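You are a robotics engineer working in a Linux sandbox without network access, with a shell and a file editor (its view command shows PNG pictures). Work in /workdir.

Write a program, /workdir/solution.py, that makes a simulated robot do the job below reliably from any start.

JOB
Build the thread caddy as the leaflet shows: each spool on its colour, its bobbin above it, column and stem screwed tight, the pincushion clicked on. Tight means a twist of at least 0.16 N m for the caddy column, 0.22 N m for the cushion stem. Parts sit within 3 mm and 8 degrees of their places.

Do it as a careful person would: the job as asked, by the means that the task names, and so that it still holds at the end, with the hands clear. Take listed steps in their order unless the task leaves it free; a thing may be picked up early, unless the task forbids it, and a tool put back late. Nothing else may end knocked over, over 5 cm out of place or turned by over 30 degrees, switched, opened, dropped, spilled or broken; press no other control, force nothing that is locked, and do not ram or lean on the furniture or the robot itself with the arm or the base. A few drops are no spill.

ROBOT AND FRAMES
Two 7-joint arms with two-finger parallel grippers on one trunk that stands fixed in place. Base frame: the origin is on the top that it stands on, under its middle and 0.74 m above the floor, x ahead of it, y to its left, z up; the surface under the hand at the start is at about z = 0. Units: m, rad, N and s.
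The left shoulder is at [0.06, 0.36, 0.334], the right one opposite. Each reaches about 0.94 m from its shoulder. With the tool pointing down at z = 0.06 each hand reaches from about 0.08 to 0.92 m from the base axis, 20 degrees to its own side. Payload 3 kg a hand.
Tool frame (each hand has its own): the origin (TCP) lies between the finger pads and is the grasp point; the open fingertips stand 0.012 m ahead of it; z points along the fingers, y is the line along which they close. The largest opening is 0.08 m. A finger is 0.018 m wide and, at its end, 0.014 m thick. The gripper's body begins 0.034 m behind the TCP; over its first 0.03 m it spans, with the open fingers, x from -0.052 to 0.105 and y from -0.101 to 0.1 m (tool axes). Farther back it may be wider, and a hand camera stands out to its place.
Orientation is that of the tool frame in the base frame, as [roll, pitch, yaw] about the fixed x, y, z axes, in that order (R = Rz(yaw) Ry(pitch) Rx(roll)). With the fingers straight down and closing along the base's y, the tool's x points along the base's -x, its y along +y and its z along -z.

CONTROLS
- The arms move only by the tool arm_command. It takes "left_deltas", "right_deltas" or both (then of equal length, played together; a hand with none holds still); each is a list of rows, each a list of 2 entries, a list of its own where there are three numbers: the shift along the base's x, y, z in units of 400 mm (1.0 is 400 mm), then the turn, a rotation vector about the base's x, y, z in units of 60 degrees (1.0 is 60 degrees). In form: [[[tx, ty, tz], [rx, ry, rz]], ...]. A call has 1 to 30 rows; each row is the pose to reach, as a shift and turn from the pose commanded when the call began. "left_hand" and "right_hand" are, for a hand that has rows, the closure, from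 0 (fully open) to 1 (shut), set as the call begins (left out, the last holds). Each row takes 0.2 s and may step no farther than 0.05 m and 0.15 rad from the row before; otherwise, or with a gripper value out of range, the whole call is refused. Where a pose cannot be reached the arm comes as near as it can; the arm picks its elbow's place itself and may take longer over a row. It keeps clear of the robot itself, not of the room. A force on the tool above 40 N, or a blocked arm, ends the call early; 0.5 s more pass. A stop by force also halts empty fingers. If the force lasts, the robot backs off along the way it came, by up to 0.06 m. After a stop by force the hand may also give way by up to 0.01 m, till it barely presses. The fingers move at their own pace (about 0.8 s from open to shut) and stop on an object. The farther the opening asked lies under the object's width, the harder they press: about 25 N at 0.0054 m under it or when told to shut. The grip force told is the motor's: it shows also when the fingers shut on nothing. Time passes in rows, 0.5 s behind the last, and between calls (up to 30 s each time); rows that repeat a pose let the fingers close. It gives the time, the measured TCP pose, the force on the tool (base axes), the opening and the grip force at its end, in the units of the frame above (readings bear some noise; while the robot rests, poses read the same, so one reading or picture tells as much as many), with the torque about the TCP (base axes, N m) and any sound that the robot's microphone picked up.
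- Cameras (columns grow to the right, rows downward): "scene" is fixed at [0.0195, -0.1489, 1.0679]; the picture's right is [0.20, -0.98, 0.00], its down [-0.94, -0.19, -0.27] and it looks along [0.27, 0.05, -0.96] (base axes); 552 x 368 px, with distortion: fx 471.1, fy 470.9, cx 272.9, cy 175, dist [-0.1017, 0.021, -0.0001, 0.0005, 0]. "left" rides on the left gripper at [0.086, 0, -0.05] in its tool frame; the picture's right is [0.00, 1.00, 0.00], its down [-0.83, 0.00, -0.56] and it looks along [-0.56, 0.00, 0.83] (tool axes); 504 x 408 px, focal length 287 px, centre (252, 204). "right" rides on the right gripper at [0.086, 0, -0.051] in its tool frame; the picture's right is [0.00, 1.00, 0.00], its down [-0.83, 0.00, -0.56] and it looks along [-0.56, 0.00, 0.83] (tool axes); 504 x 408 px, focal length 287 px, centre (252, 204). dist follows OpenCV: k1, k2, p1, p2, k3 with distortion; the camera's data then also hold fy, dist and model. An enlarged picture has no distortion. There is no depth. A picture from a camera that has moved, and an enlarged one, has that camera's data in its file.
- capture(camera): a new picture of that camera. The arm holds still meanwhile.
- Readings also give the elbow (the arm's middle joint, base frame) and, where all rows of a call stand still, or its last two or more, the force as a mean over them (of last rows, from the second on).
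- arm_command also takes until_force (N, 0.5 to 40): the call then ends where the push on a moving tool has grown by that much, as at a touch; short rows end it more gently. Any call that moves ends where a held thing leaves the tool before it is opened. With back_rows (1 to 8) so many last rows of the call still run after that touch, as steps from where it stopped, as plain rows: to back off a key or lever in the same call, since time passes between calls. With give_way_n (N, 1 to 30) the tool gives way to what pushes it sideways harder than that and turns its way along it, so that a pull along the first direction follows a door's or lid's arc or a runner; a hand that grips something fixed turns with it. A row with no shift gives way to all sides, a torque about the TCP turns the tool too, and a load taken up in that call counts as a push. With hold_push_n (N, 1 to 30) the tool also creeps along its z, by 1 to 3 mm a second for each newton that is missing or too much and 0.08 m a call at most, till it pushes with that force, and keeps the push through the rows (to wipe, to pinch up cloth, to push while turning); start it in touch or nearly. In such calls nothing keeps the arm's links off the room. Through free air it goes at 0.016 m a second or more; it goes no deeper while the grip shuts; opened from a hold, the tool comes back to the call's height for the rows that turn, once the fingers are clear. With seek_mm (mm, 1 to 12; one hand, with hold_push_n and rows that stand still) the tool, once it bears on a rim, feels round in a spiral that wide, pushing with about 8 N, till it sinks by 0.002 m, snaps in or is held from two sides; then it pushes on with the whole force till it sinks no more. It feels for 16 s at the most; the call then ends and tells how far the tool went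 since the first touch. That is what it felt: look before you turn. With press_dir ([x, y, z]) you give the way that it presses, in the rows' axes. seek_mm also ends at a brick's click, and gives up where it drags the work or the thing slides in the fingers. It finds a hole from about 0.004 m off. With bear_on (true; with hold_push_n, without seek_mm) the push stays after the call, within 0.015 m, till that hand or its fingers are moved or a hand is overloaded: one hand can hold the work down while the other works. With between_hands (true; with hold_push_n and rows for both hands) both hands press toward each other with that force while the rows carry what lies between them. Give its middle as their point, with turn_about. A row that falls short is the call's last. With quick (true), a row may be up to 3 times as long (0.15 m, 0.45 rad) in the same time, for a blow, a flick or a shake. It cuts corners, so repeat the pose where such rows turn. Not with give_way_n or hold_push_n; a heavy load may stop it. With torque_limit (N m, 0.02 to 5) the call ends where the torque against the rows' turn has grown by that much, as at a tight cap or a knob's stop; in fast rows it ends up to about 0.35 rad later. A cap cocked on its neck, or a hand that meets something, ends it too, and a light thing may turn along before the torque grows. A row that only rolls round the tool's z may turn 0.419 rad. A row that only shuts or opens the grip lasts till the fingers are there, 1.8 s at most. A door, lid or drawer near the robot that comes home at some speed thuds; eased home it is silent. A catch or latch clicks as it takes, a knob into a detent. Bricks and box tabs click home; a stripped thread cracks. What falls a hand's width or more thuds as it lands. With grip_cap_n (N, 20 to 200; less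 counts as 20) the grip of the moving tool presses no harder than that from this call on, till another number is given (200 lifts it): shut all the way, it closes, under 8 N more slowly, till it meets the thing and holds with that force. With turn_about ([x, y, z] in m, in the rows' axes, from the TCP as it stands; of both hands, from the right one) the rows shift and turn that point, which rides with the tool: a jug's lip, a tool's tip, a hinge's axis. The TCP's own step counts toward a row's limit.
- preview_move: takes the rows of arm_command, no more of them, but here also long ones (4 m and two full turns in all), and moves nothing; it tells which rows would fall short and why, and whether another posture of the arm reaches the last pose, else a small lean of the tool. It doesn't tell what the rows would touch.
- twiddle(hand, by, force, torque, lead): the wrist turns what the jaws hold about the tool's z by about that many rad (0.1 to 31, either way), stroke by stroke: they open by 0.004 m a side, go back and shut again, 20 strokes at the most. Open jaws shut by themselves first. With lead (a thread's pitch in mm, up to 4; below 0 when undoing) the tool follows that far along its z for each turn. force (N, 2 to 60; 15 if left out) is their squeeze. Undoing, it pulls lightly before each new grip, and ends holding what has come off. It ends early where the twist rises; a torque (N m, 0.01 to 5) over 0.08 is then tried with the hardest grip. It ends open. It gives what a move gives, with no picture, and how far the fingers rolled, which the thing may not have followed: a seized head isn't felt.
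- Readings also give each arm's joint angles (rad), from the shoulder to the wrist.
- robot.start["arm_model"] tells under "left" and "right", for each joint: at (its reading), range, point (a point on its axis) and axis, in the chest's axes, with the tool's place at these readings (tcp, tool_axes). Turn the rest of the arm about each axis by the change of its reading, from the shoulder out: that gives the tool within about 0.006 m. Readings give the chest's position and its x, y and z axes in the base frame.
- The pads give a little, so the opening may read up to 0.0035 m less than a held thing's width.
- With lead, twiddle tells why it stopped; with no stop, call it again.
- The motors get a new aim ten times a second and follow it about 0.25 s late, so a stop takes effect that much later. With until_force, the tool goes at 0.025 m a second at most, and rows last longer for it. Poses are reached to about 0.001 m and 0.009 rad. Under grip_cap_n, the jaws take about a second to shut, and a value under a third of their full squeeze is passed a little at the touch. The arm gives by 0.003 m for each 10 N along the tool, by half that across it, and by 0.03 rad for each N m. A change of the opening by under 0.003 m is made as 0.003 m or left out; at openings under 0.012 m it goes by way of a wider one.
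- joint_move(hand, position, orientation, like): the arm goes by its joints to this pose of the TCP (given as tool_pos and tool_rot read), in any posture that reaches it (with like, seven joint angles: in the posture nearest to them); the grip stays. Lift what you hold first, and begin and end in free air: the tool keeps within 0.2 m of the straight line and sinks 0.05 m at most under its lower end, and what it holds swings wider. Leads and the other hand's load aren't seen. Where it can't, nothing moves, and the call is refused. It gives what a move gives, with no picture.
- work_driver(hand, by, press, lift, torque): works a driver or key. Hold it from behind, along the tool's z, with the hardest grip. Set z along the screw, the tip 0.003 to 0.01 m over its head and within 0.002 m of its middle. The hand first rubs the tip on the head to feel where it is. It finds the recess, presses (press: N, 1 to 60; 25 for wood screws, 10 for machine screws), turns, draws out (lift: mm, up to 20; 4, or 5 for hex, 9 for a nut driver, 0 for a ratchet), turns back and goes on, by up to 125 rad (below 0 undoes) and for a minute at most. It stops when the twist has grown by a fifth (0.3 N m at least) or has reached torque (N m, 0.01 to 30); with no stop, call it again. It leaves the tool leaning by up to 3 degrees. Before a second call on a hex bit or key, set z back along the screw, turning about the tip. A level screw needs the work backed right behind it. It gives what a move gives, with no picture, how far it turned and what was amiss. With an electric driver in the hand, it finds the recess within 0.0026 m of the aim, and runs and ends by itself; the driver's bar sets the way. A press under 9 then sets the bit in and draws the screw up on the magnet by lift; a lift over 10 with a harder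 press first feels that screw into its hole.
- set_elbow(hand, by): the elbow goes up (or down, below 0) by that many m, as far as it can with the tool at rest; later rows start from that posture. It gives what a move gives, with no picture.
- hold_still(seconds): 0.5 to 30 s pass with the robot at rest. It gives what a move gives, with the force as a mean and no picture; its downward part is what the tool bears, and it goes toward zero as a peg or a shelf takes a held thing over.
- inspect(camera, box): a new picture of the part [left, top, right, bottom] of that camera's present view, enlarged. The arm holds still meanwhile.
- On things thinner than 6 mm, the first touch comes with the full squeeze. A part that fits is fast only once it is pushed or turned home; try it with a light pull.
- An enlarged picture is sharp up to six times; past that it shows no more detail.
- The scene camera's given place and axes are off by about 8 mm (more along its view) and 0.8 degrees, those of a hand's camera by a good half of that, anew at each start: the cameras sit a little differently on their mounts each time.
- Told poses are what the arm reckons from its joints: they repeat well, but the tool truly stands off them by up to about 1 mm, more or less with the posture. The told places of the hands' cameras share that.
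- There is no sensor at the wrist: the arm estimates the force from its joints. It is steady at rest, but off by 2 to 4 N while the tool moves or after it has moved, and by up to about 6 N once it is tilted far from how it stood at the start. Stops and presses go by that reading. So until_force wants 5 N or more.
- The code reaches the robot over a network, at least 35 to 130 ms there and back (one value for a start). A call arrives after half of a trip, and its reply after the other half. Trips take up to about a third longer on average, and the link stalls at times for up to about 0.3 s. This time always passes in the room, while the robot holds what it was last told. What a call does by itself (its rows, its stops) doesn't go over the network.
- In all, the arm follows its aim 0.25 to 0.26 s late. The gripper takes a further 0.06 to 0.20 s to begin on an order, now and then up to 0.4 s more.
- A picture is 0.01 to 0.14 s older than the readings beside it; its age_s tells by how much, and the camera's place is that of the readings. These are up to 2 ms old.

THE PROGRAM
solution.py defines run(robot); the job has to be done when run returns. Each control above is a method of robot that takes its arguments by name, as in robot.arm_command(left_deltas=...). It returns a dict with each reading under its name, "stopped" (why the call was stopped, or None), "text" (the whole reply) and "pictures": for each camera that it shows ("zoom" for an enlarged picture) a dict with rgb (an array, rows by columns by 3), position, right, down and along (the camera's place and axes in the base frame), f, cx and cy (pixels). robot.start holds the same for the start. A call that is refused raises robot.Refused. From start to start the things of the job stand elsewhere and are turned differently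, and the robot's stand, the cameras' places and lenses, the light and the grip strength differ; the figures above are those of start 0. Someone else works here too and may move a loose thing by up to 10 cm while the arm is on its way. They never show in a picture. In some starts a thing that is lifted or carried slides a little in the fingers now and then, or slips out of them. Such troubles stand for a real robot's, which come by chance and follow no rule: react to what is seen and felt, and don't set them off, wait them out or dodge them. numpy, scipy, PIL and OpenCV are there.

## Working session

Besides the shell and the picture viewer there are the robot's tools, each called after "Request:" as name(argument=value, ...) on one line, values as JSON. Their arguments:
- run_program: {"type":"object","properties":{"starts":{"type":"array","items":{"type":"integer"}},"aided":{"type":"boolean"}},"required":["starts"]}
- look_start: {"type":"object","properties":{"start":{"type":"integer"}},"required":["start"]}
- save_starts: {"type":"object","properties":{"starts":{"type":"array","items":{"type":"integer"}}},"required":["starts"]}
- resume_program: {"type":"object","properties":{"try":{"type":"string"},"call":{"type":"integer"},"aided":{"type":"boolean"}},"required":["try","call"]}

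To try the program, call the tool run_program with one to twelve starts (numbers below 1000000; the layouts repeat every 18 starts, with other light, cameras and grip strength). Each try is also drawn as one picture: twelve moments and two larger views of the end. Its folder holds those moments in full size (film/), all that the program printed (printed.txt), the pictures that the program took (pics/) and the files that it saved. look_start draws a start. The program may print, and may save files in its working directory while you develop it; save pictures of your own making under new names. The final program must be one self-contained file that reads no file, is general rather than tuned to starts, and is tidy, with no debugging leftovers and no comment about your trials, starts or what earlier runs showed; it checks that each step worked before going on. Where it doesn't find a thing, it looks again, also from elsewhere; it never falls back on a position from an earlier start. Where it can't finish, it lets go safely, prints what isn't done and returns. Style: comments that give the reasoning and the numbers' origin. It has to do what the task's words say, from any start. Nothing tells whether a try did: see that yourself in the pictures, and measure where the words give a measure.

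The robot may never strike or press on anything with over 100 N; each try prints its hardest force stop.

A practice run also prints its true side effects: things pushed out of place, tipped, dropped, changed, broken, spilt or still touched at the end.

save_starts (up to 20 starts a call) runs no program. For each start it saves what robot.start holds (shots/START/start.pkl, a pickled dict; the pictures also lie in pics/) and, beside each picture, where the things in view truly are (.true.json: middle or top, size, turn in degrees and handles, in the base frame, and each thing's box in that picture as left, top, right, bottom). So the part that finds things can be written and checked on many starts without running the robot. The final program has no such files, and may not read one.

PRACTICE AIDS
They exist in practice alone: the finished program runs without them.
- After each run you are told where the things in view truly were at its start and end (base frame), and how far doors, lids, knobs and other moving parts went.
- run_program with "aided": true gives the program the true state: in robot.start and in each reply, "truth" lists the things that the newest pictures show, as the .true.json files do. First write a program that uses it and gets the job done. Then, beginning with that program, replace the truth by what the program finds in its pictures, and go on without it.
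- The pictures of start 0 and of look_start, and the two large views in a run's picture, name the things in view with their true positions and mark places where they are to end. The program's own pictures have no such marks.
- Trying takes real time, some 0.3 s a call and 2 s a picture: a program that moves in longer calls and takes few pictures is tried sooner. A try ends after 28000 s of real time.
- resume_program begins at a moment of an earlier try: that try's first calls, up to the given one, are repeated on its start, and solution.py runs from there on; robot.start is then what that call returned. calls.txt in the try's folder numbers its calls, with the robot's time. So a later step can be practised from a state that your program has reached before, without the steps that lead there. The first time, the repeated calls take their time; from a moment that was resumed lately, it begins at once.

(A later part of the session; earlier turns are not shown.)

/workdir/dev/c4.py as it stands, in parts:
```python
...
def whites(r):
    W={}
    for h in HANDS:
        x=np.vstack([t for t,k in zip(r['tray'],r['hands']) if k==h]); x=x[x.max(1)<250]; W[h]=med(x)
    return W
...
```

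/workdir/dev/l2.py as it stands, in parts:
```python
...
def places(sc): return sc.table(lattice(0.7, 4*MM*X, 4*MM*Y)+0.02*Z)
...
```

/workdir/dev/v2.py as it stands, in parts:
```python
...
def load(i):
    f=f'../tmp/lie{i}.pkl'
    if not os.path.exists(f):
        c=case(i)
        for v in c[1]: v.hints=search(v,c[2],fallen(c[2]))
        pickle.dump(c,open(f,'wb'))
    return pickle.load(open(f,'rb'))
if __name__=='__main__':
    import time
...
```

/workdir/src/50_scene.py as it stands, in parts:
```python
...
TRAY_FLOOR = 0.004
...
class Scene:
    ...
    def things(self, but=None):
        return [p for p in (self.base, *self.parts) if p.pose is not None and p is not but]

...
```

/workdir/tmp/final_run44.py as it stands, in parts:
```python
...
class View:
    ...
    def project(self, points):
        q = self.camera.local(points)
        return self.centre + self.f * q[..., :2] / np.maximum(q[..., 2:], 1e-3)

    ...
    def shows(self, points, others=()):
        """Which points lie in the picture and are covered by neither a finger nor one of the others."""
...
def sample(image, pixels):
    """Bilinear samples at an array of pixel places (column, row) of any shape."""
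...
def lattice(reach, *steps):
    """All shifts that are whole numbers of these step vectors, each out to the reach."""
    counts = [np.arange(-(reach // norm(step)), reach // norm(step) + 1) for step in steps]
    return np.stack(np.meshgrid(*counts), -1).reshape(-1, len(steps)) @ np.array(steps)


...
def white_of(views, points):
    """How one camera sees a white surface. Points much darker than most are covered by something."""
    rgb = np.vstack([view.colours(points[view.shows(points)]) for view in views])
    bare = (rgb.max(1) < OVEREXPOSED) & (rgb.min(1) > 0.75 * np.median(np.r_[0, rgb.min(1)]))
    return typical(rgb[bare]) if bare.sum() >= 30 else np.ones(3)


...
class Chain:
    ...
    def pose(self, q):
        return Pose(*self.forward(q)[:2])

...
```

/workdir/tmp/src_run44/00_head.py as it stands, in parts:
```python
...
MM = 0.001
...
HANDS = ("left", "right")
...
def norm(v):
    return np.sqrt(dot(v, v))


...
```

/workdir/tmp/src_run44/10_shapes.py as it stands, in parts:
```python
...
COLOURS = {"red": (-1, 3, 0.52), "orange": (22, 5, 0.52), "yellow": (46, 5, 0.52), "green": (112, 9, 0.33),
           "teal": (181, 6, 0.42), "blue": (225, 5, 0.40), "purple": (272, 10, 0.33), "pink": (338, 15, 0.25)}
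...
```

```bash
cd /workdir/src; cat 75_look.py
```

```text
# ---------------------------------------------------------------- close looks

FINE = 0.4 * MM  # half the width of an edge in an enlarged picture
# Agreement from close by: a part that is there has 0.6 to 0.95, a chance likeness
# up to 0.3, and a fit that has locked on some of the wrong edges up to 0.67.
CHANCE, SEEN, SURE = 0.3, 0.45, 0.69


def measure_level(view, part, expected, reach, spread, others):
    """Where a part is that can only have slid and turned on its support."""
    turning = part.keyed or expected.lies
    angles = np.arange(-0.26, 0.27, 0.02) if turning else [0]
    guesses = [expected.nudged(np.r_[0, 0, 0, 0, 0, angle]) for angle in angles]
    return measure(view, part, expected, guesses, lattice(reach, FINE * X, FINE * Y),
                   [reach, reach, spread, 0, 0, 0.2 * turning], others)


def recognise(view, part, hunch, others):
    """The pose of a lost part near the hunch, or None. It may be propped on a tray's rim or a neighbour."""
    level = measure_level(view, part, hunch, 8 * MM, 2 * MM, others)
    middle, floor = level(part.middle), hunch(part.skin)[:, 2].min()
    tilted = [Pose(middle, spin(toward(a), tilt) @ level.R) * Pose(-part.middle)
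              for a in HEADINGS[::3] for tilt in (0.07, 0.14, 0.21, 0.3, 0.4)]
    propped = measure(view, part, level, [resting(part, pose, floor) for pose in tilted],
                      lattice(5 * MM, FINE * X, FINE * Y), [5 * MM] * 3 + [0.2] * 3, others)
    score, pose = max((agreement(view, part, level, others), level),
                      (agreement(view, part, propped, others) - TILT_BONUS, propped), key=lambda option: option[0])
    return pose if score > FOUND else None


def surroundings(part, pose):
    """Points that frame the part with 12 mm to spare."""
    return pose(part.skin + 0.012 * unit(part.skin - part.middle))


def locate(arm, part, reach):
    """Measures a loose part from where the hand stands; unless its shape is seen, it counts as lost.
    If its colour looks wrong from so near, the loose ones of its kind are compared again."""
    scene, view = arm.scene, arm.look(surroundings(part, part.pose))
    others = scene.near(part.pose.p, part)
    part.pose = pose = measure_level(view, part, part.pose, reach, 0.5 * MM, others)
    if agreement(view, part, pose, others) < SEEN:
        part.pose = None
        raise Setback(f"the {part.name} is not where it was")
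    if part.colour and unlike(thread_tint([view], scene.whites, part, others, sure=True), part.colour) > 5 ** 2:
        scene.match_colours([view], [part])
        if part.pose is not pose:
            raise Setback(f"another {part.kind} was taken for the {part.colour} one")


def measure_hold(arm):
    """How the load sits in the fingers. It can only have slid or swung in the pads' plane;
    a wide search follows if a narrow one leaves doubt."""
    arm.check_grip()
    part, tool, expected = arm.load, arm.tool, arm.tool * arm.hold
    view = arm.look(np.vstack([expected(part.skin), tool(circle(0.02, 0.01))]))
    spread = [3 * MM, 3 * MM if part.keyed else MM, 3 * MM, 0.005, 0.1, 0.1 if part.keyed else 0.005]
    closing, sight = tool.R[:, 1], unit(expected(part.middle) - view.eye)
    sideways = (fit([view], part, expected, spread, axes=tool.R).p - expected.p) @ closing * closing
    for reach, swing in ((0.005, 0.2), (min(0.014, part.length / 2), 0.8)):
        guesses = [tool * Pose(0 * Z, spin(Y, angle)) * arm.hold for angle in np.arange(-swing, swing, 0.02)]
        shifts = sideways + lattice(reach, FINE * np.cross(sight, closing), 1.5 * MM * sight)
        pose = measure(view, part, expected, guesses, shifts, spread, axes=tool.R)
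        if (score := agreement(view, part, pose)) > SURE:
            break
    # Dark wood over dark wood shows few edges, but those are enough to tell that it sits as before.
    if score < (CHANCE if part.apart(pose, expected) < 2.5 * MM else SEEN):
        raise Setback(f"the {part.name} is not seen in the fingers")
    arm.hold = tool.inverse() * pose


def tool_for(arm, place):
    """The tool pose that brings the load to the place; only a keyed part takes its turn about its own axis too."""
    now = arm.tool * arm.hold
    axes = place.R if arm.load.keyed else shortest_turn(now.axis, place.axis) @ now.R
    return Pose(place.p, axes) * arm.hold.inverse()


def lookout(arm, start, points, others):
    """The free tool pose nearest to start from which neither the others nor the load hide the points."""
    space = Space(arm)
    shifts = [r * toward(a) + h * Z for r in np.arange(0, 0.11, 0.02) for a in HEADINGS[::3] for h in (0, 0.025, 0.05)]
    for pose in (start.shifted(shift) for shift in sorted(shifts, key=norm)):
        load = [arm.load.at(pose * arm.hold)] if arm.load else []
        if arm.view_from(pose).shows(points, others + load).all():
            q = arm.chain.follow(arm.q, pose)
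            if q is not None and np.all(space.room(q, arm.boxes()) > (6 * MM, 0)):
                return pose
    return start


def measure_anchor(arm, part):
    """Measures the piece of the caddy that the part goes on, round the part's pin. The
    whole assembly can't be mistaken, but its parts have play; so the piece alone has the last word."""
    scene, anchor = arm.scene, part.anchor
    width = 0.035 + part.radius * part.on_pin  # wide enough to see past the part
    view = arm.look(part.home(np.vstack([circle(width, h) for h in (part.pin - 0.04, part.pin + 0.005)])))
    disc = scene.top_disc
    whole = scene.assembly(disc)
    others = [p for p in scene.near(anchor.pose.p) if not (p.fitted and p.rests_on(disc))] + arm.carried
    for reach in (0.004, 0.012):
        # Its true height is known, but the arm's reckoning of it may be off by some 0.7 mm.
        pose = measure_level(view, whole, disc.pose.shifted(-scene.base.pose.p[2] * Z), reach, 0.7 * MM, others)
        if (score := agreement(view, whole, pose, others)) > SURE:
            break
    if score < SEEN:
        raise Setback(f"the {disc.name} is not where it was")
    scene.move_caddy(disc, pose)
    others = scene.near(anchor.pose.p, anchor) + arm.carried
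    spread = [0.5 * MM, 0.5 * MM, 0.3 * MM, 0, 0, 0.01 * anchor.keyed]
    scene.move_caddy(anchor, fit([view], anchor, anchor.pose, spread, others, window=0.6 * MM))


def top_of(part):
    return part.home(circle(min(part.radius, 0.01), part.length, 8))


def look_at_pin(arm, part):
    """How the part sits on its pin, or None if it isn't there."""
    home, others = part.home, arm.scene.near(part.home.p, part)
    view = arm.look(surroundings(part, home))
    shifts = lattice(1.3 * MM, FINE * X, FINE * Y)[:, None] + lattice(6 * MM, FINE * Z)
    pose = measure(view, part, home, [home], shifts.reshape(-1, 3),
                   [0.6 * MM, 0.6 * MM, 5 * MM, 0, 0, 0.1 * part.keyed], others)
    return pose if agreement(view, part, pose, others) > SEEN else None


def check_seat(arm, part):
    """Looks whether the part has come to sit on its place; if so, it counts as fitted."""
    arm.move(lookout(arm, arm.aim, top_of(part), arm.scene.near(part.home.p, part)))
    if part.kind in FASTENED:  # the work on it may have pushed the caddy along
        measure_anchor(arm, part)
    part.pose = look_at_pin(arm, part)
    if part.pose is None or norm(part.pose.p - part.home.p) > 2.5 * MM:
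        raise Setback(f"the {part.name} does not sit on its place")
    part.pose, part.fitted = Pose(part.home.p, part.pose.R), True
```

```bash
cd /workdir/src; cat 80_job.py
```

```text
# ---------------------------------------------------------------- handling

# Where a part misses its pin, it is tried this far to each side: bore and chamfer forgive 1.7 mm.
PECKS = [0 * Z, 0 * Z, *(1.5 * MM * toward(a) for a in np.radians([0, 180, 90, 270]))]


def withdraw(way):
    arm = way.arm
    arm.move(Pose(at_height(arm.aim.p, max(arm.aim.p[2], arm.chain.pose(way.above).p[2])), arm.aim.R))


def grip(part, way):
    arm = way.arm
    arm.other.park()
    part.pose = planned = way.tool * way.hold
    arm.set_gap(opening(part, way.hold))
    with arm.attempt(way.tool):
        arm.travel(way.above)
        locate(arm, part, 0.010)
        if part.apart(part.pose, planned) > 6 * MM:
            raise Setback(f"the {part.name} has been moved")
        tool = part.pose * way.hold.inverse()
        arm.check_way(arm.line(tool))
        # A second look from just above it is sharper, and shows whether it is still there.
        near = (part.pose(part.skin)[:, 2].max() + 0.025 - tool.p[2]) * Z
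        arm.descend(tool.shifted(near))
        locate(arm, part, 0.003)
        tool = part.pose * way.hold.inverse()
        arm.settle(tool.shifted(near - 0.008 * Z))
        arm.descend(tool)
        arm.set_gap(0)
        arm.load, arm.hold, arm.heard, part.pose = part, arm.tool.inverse() * part.pose, "", None
        arm.check_grip()


def let_go(arm, part, place):
    arm.set_gap(opening(part, arm.hold))
    arm.load, part.pose = None, place


def destination(arm, spot, wanted):
    """Where the load goes (None for its place) and by which approach. If it can't
    get where it was meant to go as it is held now, it is set down for a new grip."""
    first, arms = [spot] if spot or arm.load is wanted else [], [arm, arm.other]
    for spot in first + free_spots(arms, arm.load)[:25] + beds(arms, arm.load):
        if way := way_to_put(arm, arm.load, arm.hold, spot, 2 * WORST):
            return spot, way
    raise Setback(f"there is no way to put the {arm.load.name} anywhere")


def deliver(arm, spot, wanted):
    """Carries the load over its destination and puts it there, planning anew whenever it has slid."""
    part = arm.load
    arm.other.park()
    measure_hold(arm)
    for _ in range(6):
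        spot, way = destination(arm, spot, wanted)
        with arm.attempt(way.tool):
            arm.travel(way.above)
        measure_hold(arm)
        if as_planned(way) and (set_down(way, spot) if spot else put_on(way)):
            return withdraw(way)
    raise Setback(f"the {part.name} keeps sliding in the fingers")


def as_planned(way):
    return way.arm.load.apart(way.arm.hold, way.hold) < 3 * MM


def set_down(way, spot):
    arm = way.arm
    spot = Pose(spot.p, (way.tool * way.hold).R)
    tool = tool_for(arm, spot).shifted(way.drop * Z)
    with arm.attempt(way.tool):
        arm.check_way(arm.line(tool))
    arm.descend(tool.shifted(0.012 * Z))
    if arm.feel(tool.shifted(-0.5 * MM * Z), 3 * MM) > 4 * MM:
        raise Setback(f"the spot for the {arm.load.name} is not free")
    let_go(arm, arm.load, spot)
    return True


def put_on(way):
    """Brings the load onto the tip of its pin and then home. Tells False if it slid before that."""
    arm, part = way.arm, way.arm.load
    # It is tried this far past the tip, and has missed if it doesn't get half of its free way. That way
    # is only 3 mm for the stem and 4 to 5 mm for column and cushion: then a thread or the catch stops them.
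    depth = 6 * MM if part.kind in FASTENED else 8 * MM
    missed = 4.5 * MM if part.kind == "stem" else 3.9 * MM
    for peck in PECKS:
        over = tool_for(arm, part.home).shifted((part.pin + LOOK_RISE) * Z)
        pose = lookout(arm, over, part.home(circle(5 * MM, part.pin, 8)), arm.scene.near(part.home.p, part.anchor))
        with arm.attempt(way.tool):
            arm.check_way(arm.line(pose))
        arm.move(pose)
        measure_hold(arm)
        if not as_planned(way):
            return False
        measure_anchor(arm, part)
        tool = tool_for(arm, part.home).shifted(peck)
        if norm((tool.p - arm.aim.p)[:2]) > 5 * MM:
            arm.move(Pose(at_height(tool.p, arm.aim.p[2]), tool.R))
        with arm.attempt(way.tool):
            arm.check_way(arm.line(tool.shifted(way.drop * Z)))
        arm.settle(tool.shifted((part.pin + 3 * MM) * Z))
        if arm.feel(tool.shifted((part.pin - depth) * Z), 1.5 * MM) < missed:
            if part.kind in SCREWS and not in_line(arm.hold):
                let_go(arm, part, Pose((arm.tool * arm.hold).p))  # it stands on its stud, to be gripped anew
            else:
                seat(arm, tool.shifted(way.drop * Z))
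            return True
        arm.move(tool.shifted((part.pin + LOOK_RISE) * Z))
    arm.shunned.append(way.tool)
    deliver(arm, None, None)  # it may not sit in the fingers as it seems to, so it is set down for a new grip
    raise Setback(f"the {part.name} does not find its pin")


def seat(arm, tool):
    """Takes a load that is on its pin the rest of the way, toward this tool pose, and lets it go.
    Unless it was felt or heard to go all the way home, a look has to show that."""
    part = arm.load
    try:
        if part.kind in FASTENED:
            part.fitted = screw(arm) if part.kind in SCREWS else click(arm)
        else:
            # Slowly, and not quite onto its seat, so that it doesn't knock. It slides the rest once it is let go.
            arm.feel(tool.shifted(MM * Z), 3 * MM)
    finally:
        let_go(arm, part, part.home)  # in any case, or the hand might lift the whole caddy by it
    arm.move(arm.aim.shifted(max(0.04, part.pin) * Z))
    if not part.fitted:
        check_seat(arm, part)


def screw(arm):
    """Screws the load tight, and tells whether that took all the turns of its thread.
    Both threads are M8, with a pitch of 1.25 mm, and are tight after 25 rad."""
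    def twiddle(by, torque, force):
        reply = arm.call("twiddle", hand=arm.hand, by=by, force=force, torque=torque, lead=1.25)
        arm.aim = arm.tool
        rolled.append(reply.get("fingers rolled", 0))
        return "rose to the torque" in (reply["stopped"] or "")

    part, rolled = arm.load, []
    arm.press(6)
    # The twist builds up over the last 50 degrees. One more stroke takes up the rest of them; else
    # the stem would later turn the column on, and the tier with it. The slim column needs the
    # hardest grip for that, and may slip even so. On the stem that grip would turn the whole caddy.
    tight, firm = SCREWS[part.kind], 60 if part.kind == "column" else 20
    if not any(twiddle(30, tight, 20) and (twiddle(1, 0.32, firm) or twiddle(6, tight, firm)) for _ in range(4)):
        raise Setback(f"the {part.name} does not get tight")
    return 24 < sum(rolled) < 28


def click(arm):
    """Presses ever harder until the catch is heard, then eases off so that the arm won't spring down."""
    def clicked(force):
        arm.press(force)
        return "snap" in arm.heard or "click" in arm.heard

    done = any(clicked(force) for force in (12, 18, 24, 30, 30))
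    arm.press(4)
    if not done:
        raise Setback("the cushion does not click on")
    return True


# ---------------------------------------------------------------- the job

# Places of the TCP, heading and pitch from which the cameras see the whole table
# from two sides, well above the leaflet.
STATIONS = {"left": (((0.40, 0.45, 0.36), 0, -0.45), ((0.40, 0.12, 0.36), 0, -0.45),
                     ((0.42, 0.00, 0.37), np.pi, -0.15), ((0.42, 0.40, 0.37), np.pi, -0.15)),
            "right": (((0.40, -0.30, 0.36), 0, -0.45), ((0.40, 0.00, 0.36), 0, -0.45),
                      ((0.42, 0.20, 0.37), np.pi, -0.15), ((0.42, -0.25, 0.37), np.pi, -0.15))}


class Job:
    def __init__(self, robot):
        readings = dict(robot.start)
        self.scene = Scene(robot.start)
        self.arms = left, right = [Arm(robot, hand, readings, self.scene) for hand in HANDS]
        left.other, right.other = right, left
        self.troubled = False  # whether things may no longer be as they were last seen

    @property
    def holder(self):
        return next((arm for arm in self.arms if arm.load), None)

    @property
    def missing(self):
        return [p for p in self.scene.parts if p.pose is None and all(arm.load is not p for arm in self.arms)]

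    def visit(self, arm, posture):
        """Takes the arm to the posture, if there is one, and tells whether it got there. The other arm makes way."""
        if posture is None:
            return False
        arm.other.park()
        try:
            with arm.attempt(arm.chain.pose(posture)):
                arm.travel(posture)
        except Detour:
            return False
        return True

    def overview(self, arm):
        views = []
        for place, heading, pitch in STATIONS[arm.hand]:
            postures = arm.chain.postures(Pose(place, hand_axes(heading, pitch)))
            if self.visit(arm, postures[arm.chain.strain(postures).argmin()]):
                views.append(arm.look())
        return views or [arm.look()]

    def survey(self):
        """The first look at the table, which also calibrates the hands' cameras on the base."""
        scene, base = self.scene, self.scene.base
        for arm in self.arms:
            arm.rise()
        views = {arm: self.overview(arm) for arm in self.arms}
        everything = sum(views.values(), [])
        scene.find_caddy(everything)
        for arm in self.arms:
            arm.mount, base.pose = calibrate(views[arm], base)
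        scene.find_surroundings(everything)
        # Near views from four sides tell a shift of the camera from a turn of it.
        for arm in reversed(self.arms):
            for heading in np.radians([180, 90, 0, -90]):
                if self.visit(arm, viewpoint(arm, base.pose([0.04 * Z]), 0.24, heading + np.radians([0, -30, 30]))):
                    views[arm].append(arm.look(base.pose(base.skin)))
            arm.mount, base.pose = calibrate(views[arm], base)
        scene.find_parts(everything)
        self.search(everything)

    def close_up(self, points, others):
        """Brings a camera close to the points, in clear view of them, and gives its arm; or None."""
        arms = sorted(self.arms, key=lambda arm: (arm.load is not None, norm(arm.tool.p - points[0])))
        for distance, arm in itertools.product((0.2, 0.24, 0.3, 0.38), arms):
            if self.visit(arm, viewpoint(arm, points, distance, HEADINGS[::3], others)):
                return arm
        return None

    def follow_hunches(self, views, kind, tried):
        """From afar a fallen part shows too few edges to be sure of, so each likely place is looked at closely."""
        scene, wanted = self.scene, [p for p in self.missing if p.kind == kind]
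        for hunch in scene.hunches(views, wanted) if wanted else ():
            part, middle, others = wanted[0], hunch(wanted[0].middle), scene.near(hunch.p)
            taken = any(o.kind == kind and o.covers(middle) for o in others)
            if taken or any(part.apart(hunch, pose) < 6 * MM for pose in tried):
                continue
            tried.append(hunch)
            if arm := self.close_up(middle + circle(0.008, 0, 4), others):
                view = arm.look(surroundings(part, hunch))
                if pose := recognise(view, part, hunch, others + arm.carried):
                    scene.assign([view, *views], wanted, [pose])
            if not (wanted := [p for p in self.missing if p.kind == kind]):
                break

    def search(self, views):
        """Finds the missing parts by these views, or else from more places, near the base first."""
        targets = [np.array([[x, y, 0]]) for x in (0.1, 0.3, 0.5) for y in np.arange(-0.6, 0.61, 0.2)]
        targets.sort(key=lambda target: norm(target[0] - self.scene.base.pose.p))
        tried = {kind: [] for kind in LARGE_FIRST}
        for batch in (targets[:7], targets[7:14], targets[14:], []):
            for kind in LARGE_FIRST:
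                self.follow_hunches(views, kind, tried[kind])
            if not self.missing:
                return
            views = []
            for target in sorted(batch, key=lambda target: -target[0, 1]):
                arm = self.arms[0 if target[0, 1] > 0.1 else 1]
                if self.visit(arm, viewpoint(arm, target, 0.3, HEADINGS[::4])):
                    views.append(arm.look())

    def recover(self, wanted):
        """After a setback nothing is taken for granted: not the grip, nor any loose thing's place."""
        self.arms[0].call("hold_still", seconds=1.0)
        for arm in self.arms:
            with suppress(Setback):
                arm.check_grip()
        if wanted in self.missing:
            wanted.pose = wanted.home  # it may have slid down its pin, so the hands keep clear until that is known
        for arm in self.arms:
            arm.rise()
        views = sum((self.overview(arm) for arm in self.arms), [])
        self.scene.check(views)
        # From afar, a bare dot can pass for a part on its pin.
        if wanted.on_pin and (arm := self.close_up(top_of(wanted), self.scene.near(wanted.home.p, wanted))):
            measure_anchor(arm, wanted)
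            wanted.pose = look_at_pin(arm, wanted)
        self.search(views)

    def advance(self, part):
        """One transfer toward fitting the part."""
        if self.holder:
            return deliver(self.holder, None, part)
        if part.pose is None:
            raise Setback(f"the {part.name} is not to be found")
        if part.on_pin:
            return self.complete(part)
        transfer = plan(self.arms, part)
        if transfer is None:
            raise Setback(f"no grip reaches the {part.name}")
        grip(transfer.part, transfer.take)
        withdraw(transfer.take)
        deliver(transfer.take.arm, transfer.spot, part)

    def complete(self, part):
        """Finishes a part that was left on its pin. It isn't lifted, for it may have taken hold."""
        if part.kind not in FASTENED and part.apart(part.pose, part.home) < 2.5 * MM:
            part.pose, part.fitted = Pose(part.home.p, part.pose.R), True
            return
        ways = ways_to_take(self.arms, part, TILTS[:1] if part.kind in SCREWS else TILTS)
        if not ways:
            raise Setback(f"no grip reaches the {part.name}")
        arm = ways[0].arm
        grip(part, ways[0])
        seat(arm, arm.aim.shifted((part.home.p - (arm.tool * arm.hold).p)[2] * Z))
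        withdraw(ways[0])

    def fit(self, part):
        """Tells whether the part got to its place. A hard one takes up to five transfers and
        as many detours; the other rounds are spare, unless they keep ending in the same way."""
        reasons = []
        for _ in range(20):
            try:
                if not self.scene.table:
                    self.survey()
                elif self.troubled:
                    self.recover(part)
                self.troubled = False
                self.advance(part)
            except Detour as detour:
                print(f"{part.name}: {detour}")
            except (Setback, ValueError) as setback:  # the latter if a picture leaves a fit without a solution
                print(f"{part.name}: {setback}")
                self.troubled = True
                reasons.append(str(setback))
            if part.fitted or (len(reasons) >= 5 and len(set(reasons[-5:])) == 1):
                break
        return part.fitted

    def finish(self):
        """Sets down whatever is still held and takes the hands out of the way, in up to three tries each."""
        for arm in self.arms * 3:
            try:
                if arm.load:
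                    deliver(arm, None, None)
                arm.park()
            except Setback as setback:
                print(f"{arm.hand} arm: {setback}")


def run(robot):
    job = Job(robot)
    for part in job.scene.parts:
        if not job.fit(part):
            break
    job.finish()
    undone = [part.name for part in job.scene.parts if not part.fitted]
    print("Not done: " + ", ".join(undone) if undone else "The caddy is built.")
```

```bash
cd /workdir/dev; grep -n "COLOURS" -A6 ../src/00_head.py ../src/10_shapes.py | head -40; ls ../tmp/lie*.pkl | wc -l
cat > v4.py <<'E'
# colour patches as hints for lying spools and bobbins
from v2 import *
import time
def likeness(view, white, colour, others):
    rgb = cv2.blur(view.rgb, (3, 3)) / white
    chroma, (hue, scatter, saturation) = rgb / (rgb.max(-1, keepdims=True) + 1) @ np.exp(2j * np.pi / 3 * np.arange(3)), COLOURS[colour]
    off = (np.angle(chroma, deg=True) - hue + 180) % 360 - 180
    like = (1 - np.minimum(np.hypot(off / scatter, (abs(chroma) - saturation) / 0.08), 7) ** 2 / 49).astype(np.float32)
    like = cv2.morphologyEx(like, cv2.MORPH_TOPHAT, np.ones((45, 45)))
    for other in others:
        cv2.fillConvexPoly(like, cv2.convexHull(view.project(other.pose(other.skin)).astype(np.int32)), 0)
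    return cv2.GaussianBlur(like, (0, 0), 5)
def patches(views, whites, part, places, others, possible):
    S = np.array([sample(likeness(v, whites[v.hand], part.colour, others), v.project(places)) * v.shows(places) for v in views])
    score = np.sqrt(S).sum(0); out = []
    for i in np.argsort(-score)[:3000]:
        if all(norm(places[i] - p) > 0.03 for p, _ in out) and possible(places[i]):
            out.append((places[i], score[i]))
            if len(out) == 4: break
    return out
if __name__=='__main__':
  for i in eval(sys.argv[1]):
    sc,V,part,true=load(i); t=time.time()
    floors=np.reshape([t.pose(lattice(0.11,0.01*X,0.01*Y)+TRAY_FLOOR*Z) for t in sc.trays],(-1,3)); W={h:white_of([v for v in V if v.hand==h],floors) for h in HANDS}
    P=patches(V,W,part,sc.table(lattice(0.7,4*MM*X,4*MM*Y)+(part.radius+.002)*Z),sc.things(),sc.in_the_open)
    print(i,part.name,'v',sum(v.shows(true(part.middle)[None],sc.things())[0] for v in V),[f'{s:.2f}/{norm((p-true(part.middle))[:2])*1e3:.0f}' for p,s in P],'%.1fs'%(time.time()-t))
E
export OMP_NUM_THREADS=1; (python v4.py "range(0,22)" > ../tmp/o1 2>&1 & python v4.py "range(22,44)" > ../tmp/o2 2>&1; wait); cat ../tmp/o1 ../tmp/o2
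```

```text
../src/10_shapes.py:135:COLOURS = {"red": (-1, 3, 0.52), "orange": (22, 5, 0.52), "yellow": (46, 5, 0.52), "green": (112, 9, 0.33),
../src/10_shapes.py-136-           "teal": (181, 6, 0.42), "blue": (225, 5, 0.40), "purple": (272, 10, 0.33), "pink": (338, 15, 0.25)}
../src/10_shapes.py-137-
../src/10_shapes.py-138-
../src/10_shapes.py-139-class Part:
../src/10_shapes.py-140-    """A thing on the table. It belongs at `seat` on its anchor, over a pin that
../src/10_shapes.py-141-    stands `pin` high above that seat."""
44
0 green spool v 1 ['3.44/318', '3.12/459', '2.86/378', '2.68/427'] 0.7s
1 green spool v 2 ['1.75/16', '1.63/439', '1.62/310', '1.61/288'] 0.6s
2 green spool v 1 ['1.84/401', '1.76/358', '1.49/343', '1.37/477'] 0.5s
3 green spool v 1 ['3.44/314', '3.22/467', '2.86/345', '2.68/424'] 0.7s
4 pink spool v 3 ['4.89/647', '4.69/250', '4.62/640', '4.57/268'] 0.6s
5 pink bobbin v 4 ['4.47/394', '4.24/474', '4.16/424', '4.12/187'] 0.6s
6 orange spool v 3 ['3.66/270', '3.61/365', '3.57/380', '3.19/396'] 0.7s
7 blue spool v 6 ['5.59/6', '3.26/73', '3.18/103', '2.95/458'] 0.6s
8 pink bobbin v 2 ['5.83/395', '5.17/527', '5.09/499', '5.00/551'] 0.6s
9 orange spool v 6 ['5.79/4', '4.35/82', '4.31/95', '4.25/116'] 0.7s
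10 purple spool v 5 ['5.05/11', '2.80/393', '2.66/404', '2.47/460'] 0.6s
11 green bobbin v 6 ['4.45/1', '2.92/69', '2.58/133', '2.50/183'] 0.7s
12 red spool v 5 ['4.82/11', '2.92/22', '1.03/31', '0.86/23'] 0.7s
13 blue spool v 5 ['4.67/4', '3.29/62', '3.25/30', '2.69/173'] 0.6s
14 green bobbin v 6 ['4.64/1', '2.31/393', '1.95/413', '1.54/240'] 0.7s
15 blue spool v 3 ['2.98/658', '2.96/619', '2.95/586', '2.93/641'] 0.6s
16 red spool v 3 ['3.48/6', '1.76/26', '1.47/623', '0.83/648'] 0.7s
17 pink bobbin v 6 ['5.15/6', '4.65/228', '4.44/188', '4.31/473'] 0.7s
18 blue spool v 6 ['5.62/1', '3.18/318', '3.00/358', '2.69/357'] 0.7s
19 red spool v 6 ['5.49/6', '2.10/24', '1.77/37', '1.50/29'] 0.6s
20 blue bobbin v 4 ['3.45/252', '3.15/189', '3.10/147', '2.98/187'] 0.7s
21 yellow spool v 6 ['5.77/3', '5.24/208', '4.68/218', '4.52/415'] 0.7s
22 purple spool v 3 ['3.15/313', '2.90/284', '2.74/4', '2.56/255'] 0.7s
23 teal bobbin v 3 ['2.34/216', '2.32/1', '2.17/578', '2.04/688'] 0.7s
24 orange spool v 6 ['4.40/3', '3.55/133', '3.43/88', '3.34/33'] 0.7s
25 red spool v 5 ['5.41/5', '2.41/30', '1.86/26', '1.54/36'] 0.7s
26 purple bobbin v 7 ['4.17/2', '3.40/123', '3.36/151', '2.70/136'] 0.7s
27 teal spool v 5 ['4.62/3', '2.60/520', '2.57/31', '2.55/562'] 0.7s
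28 pink spool v 6 ['4.89/109', '4.69/411', '4.62/140', '4.57/455'] 0.6s
29 blue bobbin v 6 ['4.91/2', '2.92/453', '2.58/35', '2.58/195'] 0.7s
30 teal spool v 7 ['6.36/5', '3.45/150', '3.19/181', '3.04/272'] 0.6s
31 red spool v 6 ['5.61/5', '2.32/26', '1.98/35', '1.94/28'] 0.7s
32 blue bobbin v 5 ['3.74/2', '3.60/275', '3.56/334', '3.22/331'] 0.6s
33 blue spool v 5 ['4.66/5', '3.05/522', '2.88/554', '2.77/98'] 0.6s
34 teal spool v 2 ['3.48/492', '3.34/292', '2.85/320', '2.83/318'] 0.6s
35 teal bobbin v 3 ['2.93/678', '2.88/651', '2.88/4', '2.73/665'] 0.6s
36 orange spool v 6 ['3.80/406', '3.80/526', '3.52/436', '3.48/5'] 0.6s
37 green spool v 4 ['5.30/7', '3.77/363', '3.04/395', '2.89/28'] 0.7s
38 green bobbin v 4 ['3.74/4', '2.31/510', '1.95/538', '1.52/407'] 0.7s
39 blue spool v 3 ['3.00/661', '2.98/590', '2.98/622', '2.95/645'] 0.6s
40 red spool v 4 ['3.60/5', '1.47/586', '1.29/28', '1.13/32'] 0.7s
41 pink bobbin v 6 ['5.21/2', '4.65/271', '4.45/238', '4.30/536'] 0.7s
42 teal spool v 2 ['3.02/393', '2.94/341', '2.93/830', '2.86/850'] 0.6s
43 red spool v 5 ['5.43/3', '2.13/29', '1.74/30', '1.47/580'] 0.6s
```

```bash
cd /workdir/dev; cat > v4.py <<'E'
# colour patches as hints for lying spools and bobbins
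from v2 import *
import time
def dist(view, white, colour):
    rgb = cv2.blur(view.rgb, (3, 3)) / white
    chroma, (hue, scatter, saturation) = rgb / (rgb.max(-1, keepdims=True) + 1) @ np.exp(2j * np.pi / 3 * np.arange(3)), COLOURS[colour]
    off = (np.angle(chroma, deg=True) - hue + 180) % 360 - 180
    return np.minimum(np.hypot(off / scatter, (abs(chroma) - saturation) / 0.08), 7) ** 2
def patches(views, whites, part, places, others, possible, width, prior, ring):
    S=[];N=[]
    for v in views:
        like=np.exp(-dist(v,whites[v.hand],part.colour)/width).astype(np.float32); free=np.ones_like(like)
        for o in others: cv2.fillConvexPoly(free, cv2.convexHull(v.project(o.pose(o.skin)).astype(np.int32)), 0)
        like*=free
        like=cv2.GaussianBlur(like,(0,0),4)-ring*cv2.GaussianBlur(like,(0,0),16)
        px=v.project(places); n=v.shows(places)*sample(free,px); S.append(sample(like,px)*n); N.append(n)
    score = sum(S)/(sum(N)+prior); out = []
    for i in np.argsort(-score)[:3000]:
        if all(norm(places[i] - p) > 0.03 for p, _ in out) and possible(places[i]):
            out.append((places[i], score[i]))
            if len(out) == 5: break
    return out
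if __name__=='__main__':
  for i in eval(sys.argv[1]):
    sc,V,part,true=load(i); t=time.time()
    floors=np.reshape([t.pose(lattice(0.11,0.01*X,0.01*Y)+TRAY_FLOOR*Z) for t in sc.trays],(-1,3)); W={h:white_of([v for v in V if v.hand==h],floors) for h in HANDS}
    line=f'{i:2} {part.name:14} v{sum(v.shows(true(part.middle)[None],sc.things())[0] for v in V)}'
    for a in ((8,1,1),(16,1,1),(16,.5,1),(30,1,1)):
        P=patches(V,W,part,sc.table(lattice(0.7,5*MM*X,5*MM*Y)+(part.radius+.002)*Z),sc.things(),sc.in_the_open,*a)
        r=[(k,s,norm((p-true(part.middle))[:2])*1e3) for k,(p,s) in enumerate(P) if norm((p-true(part.middle))[:2])<.02]
        line+=' | '+('#%d %.2f %2.0fmm'%r[0] if r else 'MISS        ')+' (%.2f)'%P[1 if r and r[0][0]==0 else 0][1]
    print(line)
E
export OMP_NUM_THREADS=1; (python v4.py "range(0,22)" > ../tmp/o1 2>&1 & python v4.py "range(22,44)" > ../tmp/o2 2>&1; wait); cat ../tmp/o1 ../tmp/o2
```

```text
 0 green spool    v1 | #0 0.32  5mm (0.03) | #0 0.33  5mm (0.08) | #0 0.44  5mm (0.09) | #0 0.28  5mm (0.11)
 1 green spool    v2 | #3 0.10 15mm (0.38) | #2 0.13 15mm (0.39) | #2 0.15 15mm (0.47) | #2 0.12 15mm (0.34)
 2 green spool    v1 | #0 0.29 15mm (0.03) | #0 0.28 20mm (0.10) | #0 0.37 20mm (0.14) | #0 0.24 20mm (0.10)
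 3 green spool    v1 | #0 0.31  5mm (0.03) | #0 0.32  5mm (0.08) | #0 0.43  5mm (0.09) | #0 0.28  5mm (0.11)
 4 pink spool     v3 | #0 0.39  3mm (0.10) | #0 0.30  3mm (0.19) | #0 0.35  3mm (0.20) | #3 0.20  3mm (0.24)
 5 pink bobbin    v4 | #0 0.47  3mm (0.09) | #0 0.44  3mm (0.17) | #0 0.49  3mm (0.19) | #0 0.39  3mm (0.22)
 6 orange spool   v3 | #0 0.41  8mm (0.12) | #0 0.31  3mm (0.15) | #0 0.35  3mm (0.18) | #0 0.20  3mm (0.15)
 7 blue spool     v6 | #0 0.40 11mm (0.09) | #0 0.46 11mm (0.10) | #0 0.49 11mm (0.11) | #0 0.44 11mm (0.12)
 8 pink bobbin    v2 | #0 0.36  1mm (0.09) | #0 0.28  1mm (0.15) | #0 0.33  1mm (0.16) | #3 0.19  1mm (0.20)
 9 orange spool   v6 | #0 0.53  4mm (0.14) | #0 0.53  4mm (0.15) | #0 0.57  4mm (0.20) | #0 0.47  4mm (0.17)
10 purple spool   v5 | #0 0.42  4mm (0.05) | #0 0.45  4mm (0.08) | #0 0.52  4mm (0.10) | #0 0.40  4mm (0.10)
11 green bobbin   v6 | #0 0.43  2mm (0.02) | #0 0.45  2mm (0.06) | #0 0.49  2mm (0.07) | #0 0.41  2mm (0.10)
12 red spool      v5 | #0 0.37  4mm (0.02) | #0 0.42  4mm (0.03) | #0 0.46  4mm (0.04) | #0 0.38  4mm (0.06)
13 blue spool     v5 | #0 0.39  6mm (0.07) | #0 0.44  6mm (0.07) | #0 0.48  6mm (0.08) | #0 0.42  6mm (0.12)
14 green bobbin   v6 | #0 0.44  3mm (0.09) | #0 0.46  3mm (0.10) | #0 0.49  3mm (0.14) | #0 0.41  3mm (0.09)
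15 blue spool     v3 | #0 0.36  7mm (0.11) | #0 0.41  7mm (0.11) | #0 0.47  7mm (0.14) | #0 0.40  7mm (0.10)
16 red spool      v3 | #0 0.37  6mm (0.02) | #0 0.42  6mm (0.02) | #0 0.48  6mm (0.03) | #0 0.38  6mm (0.06)
17 pink bobbin    v6 | #0 0.51  3mm (0.08) | #0 0.49  3mm (0.16) | #0 0.53  3mm (0.17) | #0 0.43  3mm (0.22)
18 blue spool     v6 | #0 0.41  3mm (0.03) | #0 0.47  3mm (0.05) | #0 0.51  3mm (0.05) | #0 0.43  3mm (0.09)
19 red spool      v6 | #0 0.46  6mm (0.04) | #0 0.49  6mm (0.05) | #0 0.53  6mm (0.06) | #0 0.45  6mm (0.06)
20 blue bobbin    v4 | #0 0.35  1mm (0.02) | #0 0.39  1mm (0.06) | #0 0.43  1mm (0.07) | #0 0.35  1mm (0.11)
21 yellow spool   v6 | #0 0.44  6mm (0.19) | #0 0.47  6mm (0.19) | #0 0.51  6mm (0.22) | #0 0.44 11mm (0.30)
22 purple spool   v3 | #0 0.38  7mm (0.04) | #0 0.42  7mm (0.07) | #0 0.47  7mm (0.07) | #0 0.37  7mm (0.11)
23 teal bobbin    v3 | #0 0.23  4mm (0.01) | #0 0.31  4mm (0.04) | #0 0.36  4mm (0.04) | #0 0.31  4mm (0.09)
24 orange spool   v6 | #0 0.44  7mm (0.13) | #0 0.35  7mm (0.14) | #0 0.37  7mm (0.19) | #0 0.24 10mm (0.16)
25 red spool      v5 | #0 0.47  6mm (0.02) | #0 0.50  6mm (0.03) | #0 0.54  6mm (0.04) | #0 0.44  6mm (0.06)
26 purple bobbin  v7 | #0 0.40  1mm (0.03) | #0 0.43  1mm (0.09) | #0 0.47  1mm (0.09) | #0 0.40  1mm (0.13)
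27 teal spool     v5 | #0 0.38  5mm (0.02) | #0 0.44  5mm (0.03) | #0 0.48  5mm (0.04) | #0 0.42  5mm (0.08)
28 pink spool     v6 | #0 0.47  9mm (0.10) | #0 0.37  4mm (0.19) | #0 0.39  4mm (0.20) | #0 0.25  4mm (0.24)
29 blue bobbin    v6 | #0 0.40  1mm (0.02) | #0 0.45  1mm (0.07) | #0 0.48  1mm (0.08) | #0 0.41  1mm (0.13)
30 teal spool     v7 | #0 0.41  4mm (0.03) | #0 0.48  4mm (0.05) | #0 0.51  4mm (0.05) | #0 0.45  4mm (0.11)
31 red spool      v6 | #0 0.42  6mm (0.02) | #0 0.47  6mm (0.03) | #0 0.51  6mm (0.03) | #0 0.43  6mm (0.06)
32 blue bobbin    v5 | #0 0.37  2mm (0.11) | #0 0.42  2mm (0.11) | #0 0.46  2mm (0.14) | #0 0.38  2mm (0.13)
33 blue spool     v5 | #0 0.38  6mm (0.03) | #0 0.44  6mm (0.06) | #0 0.48  6mm (0.07) | #0 0.42  6mm (0.12)
34 teal spool     v2 | #0 0.31  0mm (0.02) | #0 0.36  0mm (0.05) | #0 0.44  0mm (0.06) | #0 0.33  0mm (0.11)
35 teal bobbin    v3 | #0 0.36  2mm (0.01) | #0 0.41  2mm (0.04) | #0 0.47  2mm (0.05) | #0 0.39  2mm (0.09)
36 orange spool   v6 | #0 0.41  7mm (0.13) | #0 0.29  5mm (0.17) | #0 0.32  5mm (0.19) | #0 0.19  5mm (0.18)
37 green spool    v4 | #0 0.51  6mm (0.03) | #0 0.50  6mm (0.09) | #0 0.55  6mm (0.10) | #0 0.45  6mm (0.13)
38 green bobbin   v4 | #0 0.41  3mm (0.09) | #0 0.44  3mm (0.10) | #0 0.48  3mm (0.14) | #0 0.41  3mm (0.09)
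39 blue spool     v3 | #0 0.35 11mm (0.16) | #0 0.40  7mm (0.11) | #0 0.46  7mm (0.14) | #0 0.39 11mm (0.19)
40 red spool      v4 | #0 0.37  4mm (0.03) | #0 0.42  4mm (0.04) | #0 0.46  4mm (0.05) | #0 0.38  4mm (0.06)
41 pink bobbin    v6 | #0 0.52  2mm (0.08) | #0 0.47  2mm (0.16) | #0 0.50  2mm (0.17) | #0 0.38  2mm (0.22)
42 teal spool     v2 | #0 0.33 11mm (0.05) | #0 0.38 11mm (0.06) | #0 0.45 11mm (0.07) | #0 0.34 11mm (0.09)
43 red spool      v5 | #0 0.46  0mm (0.04) | #0 0.49  0mm (0.05) | #0 0.54  0mm (0.06) | #0 0.44  0mm (0.06)
```

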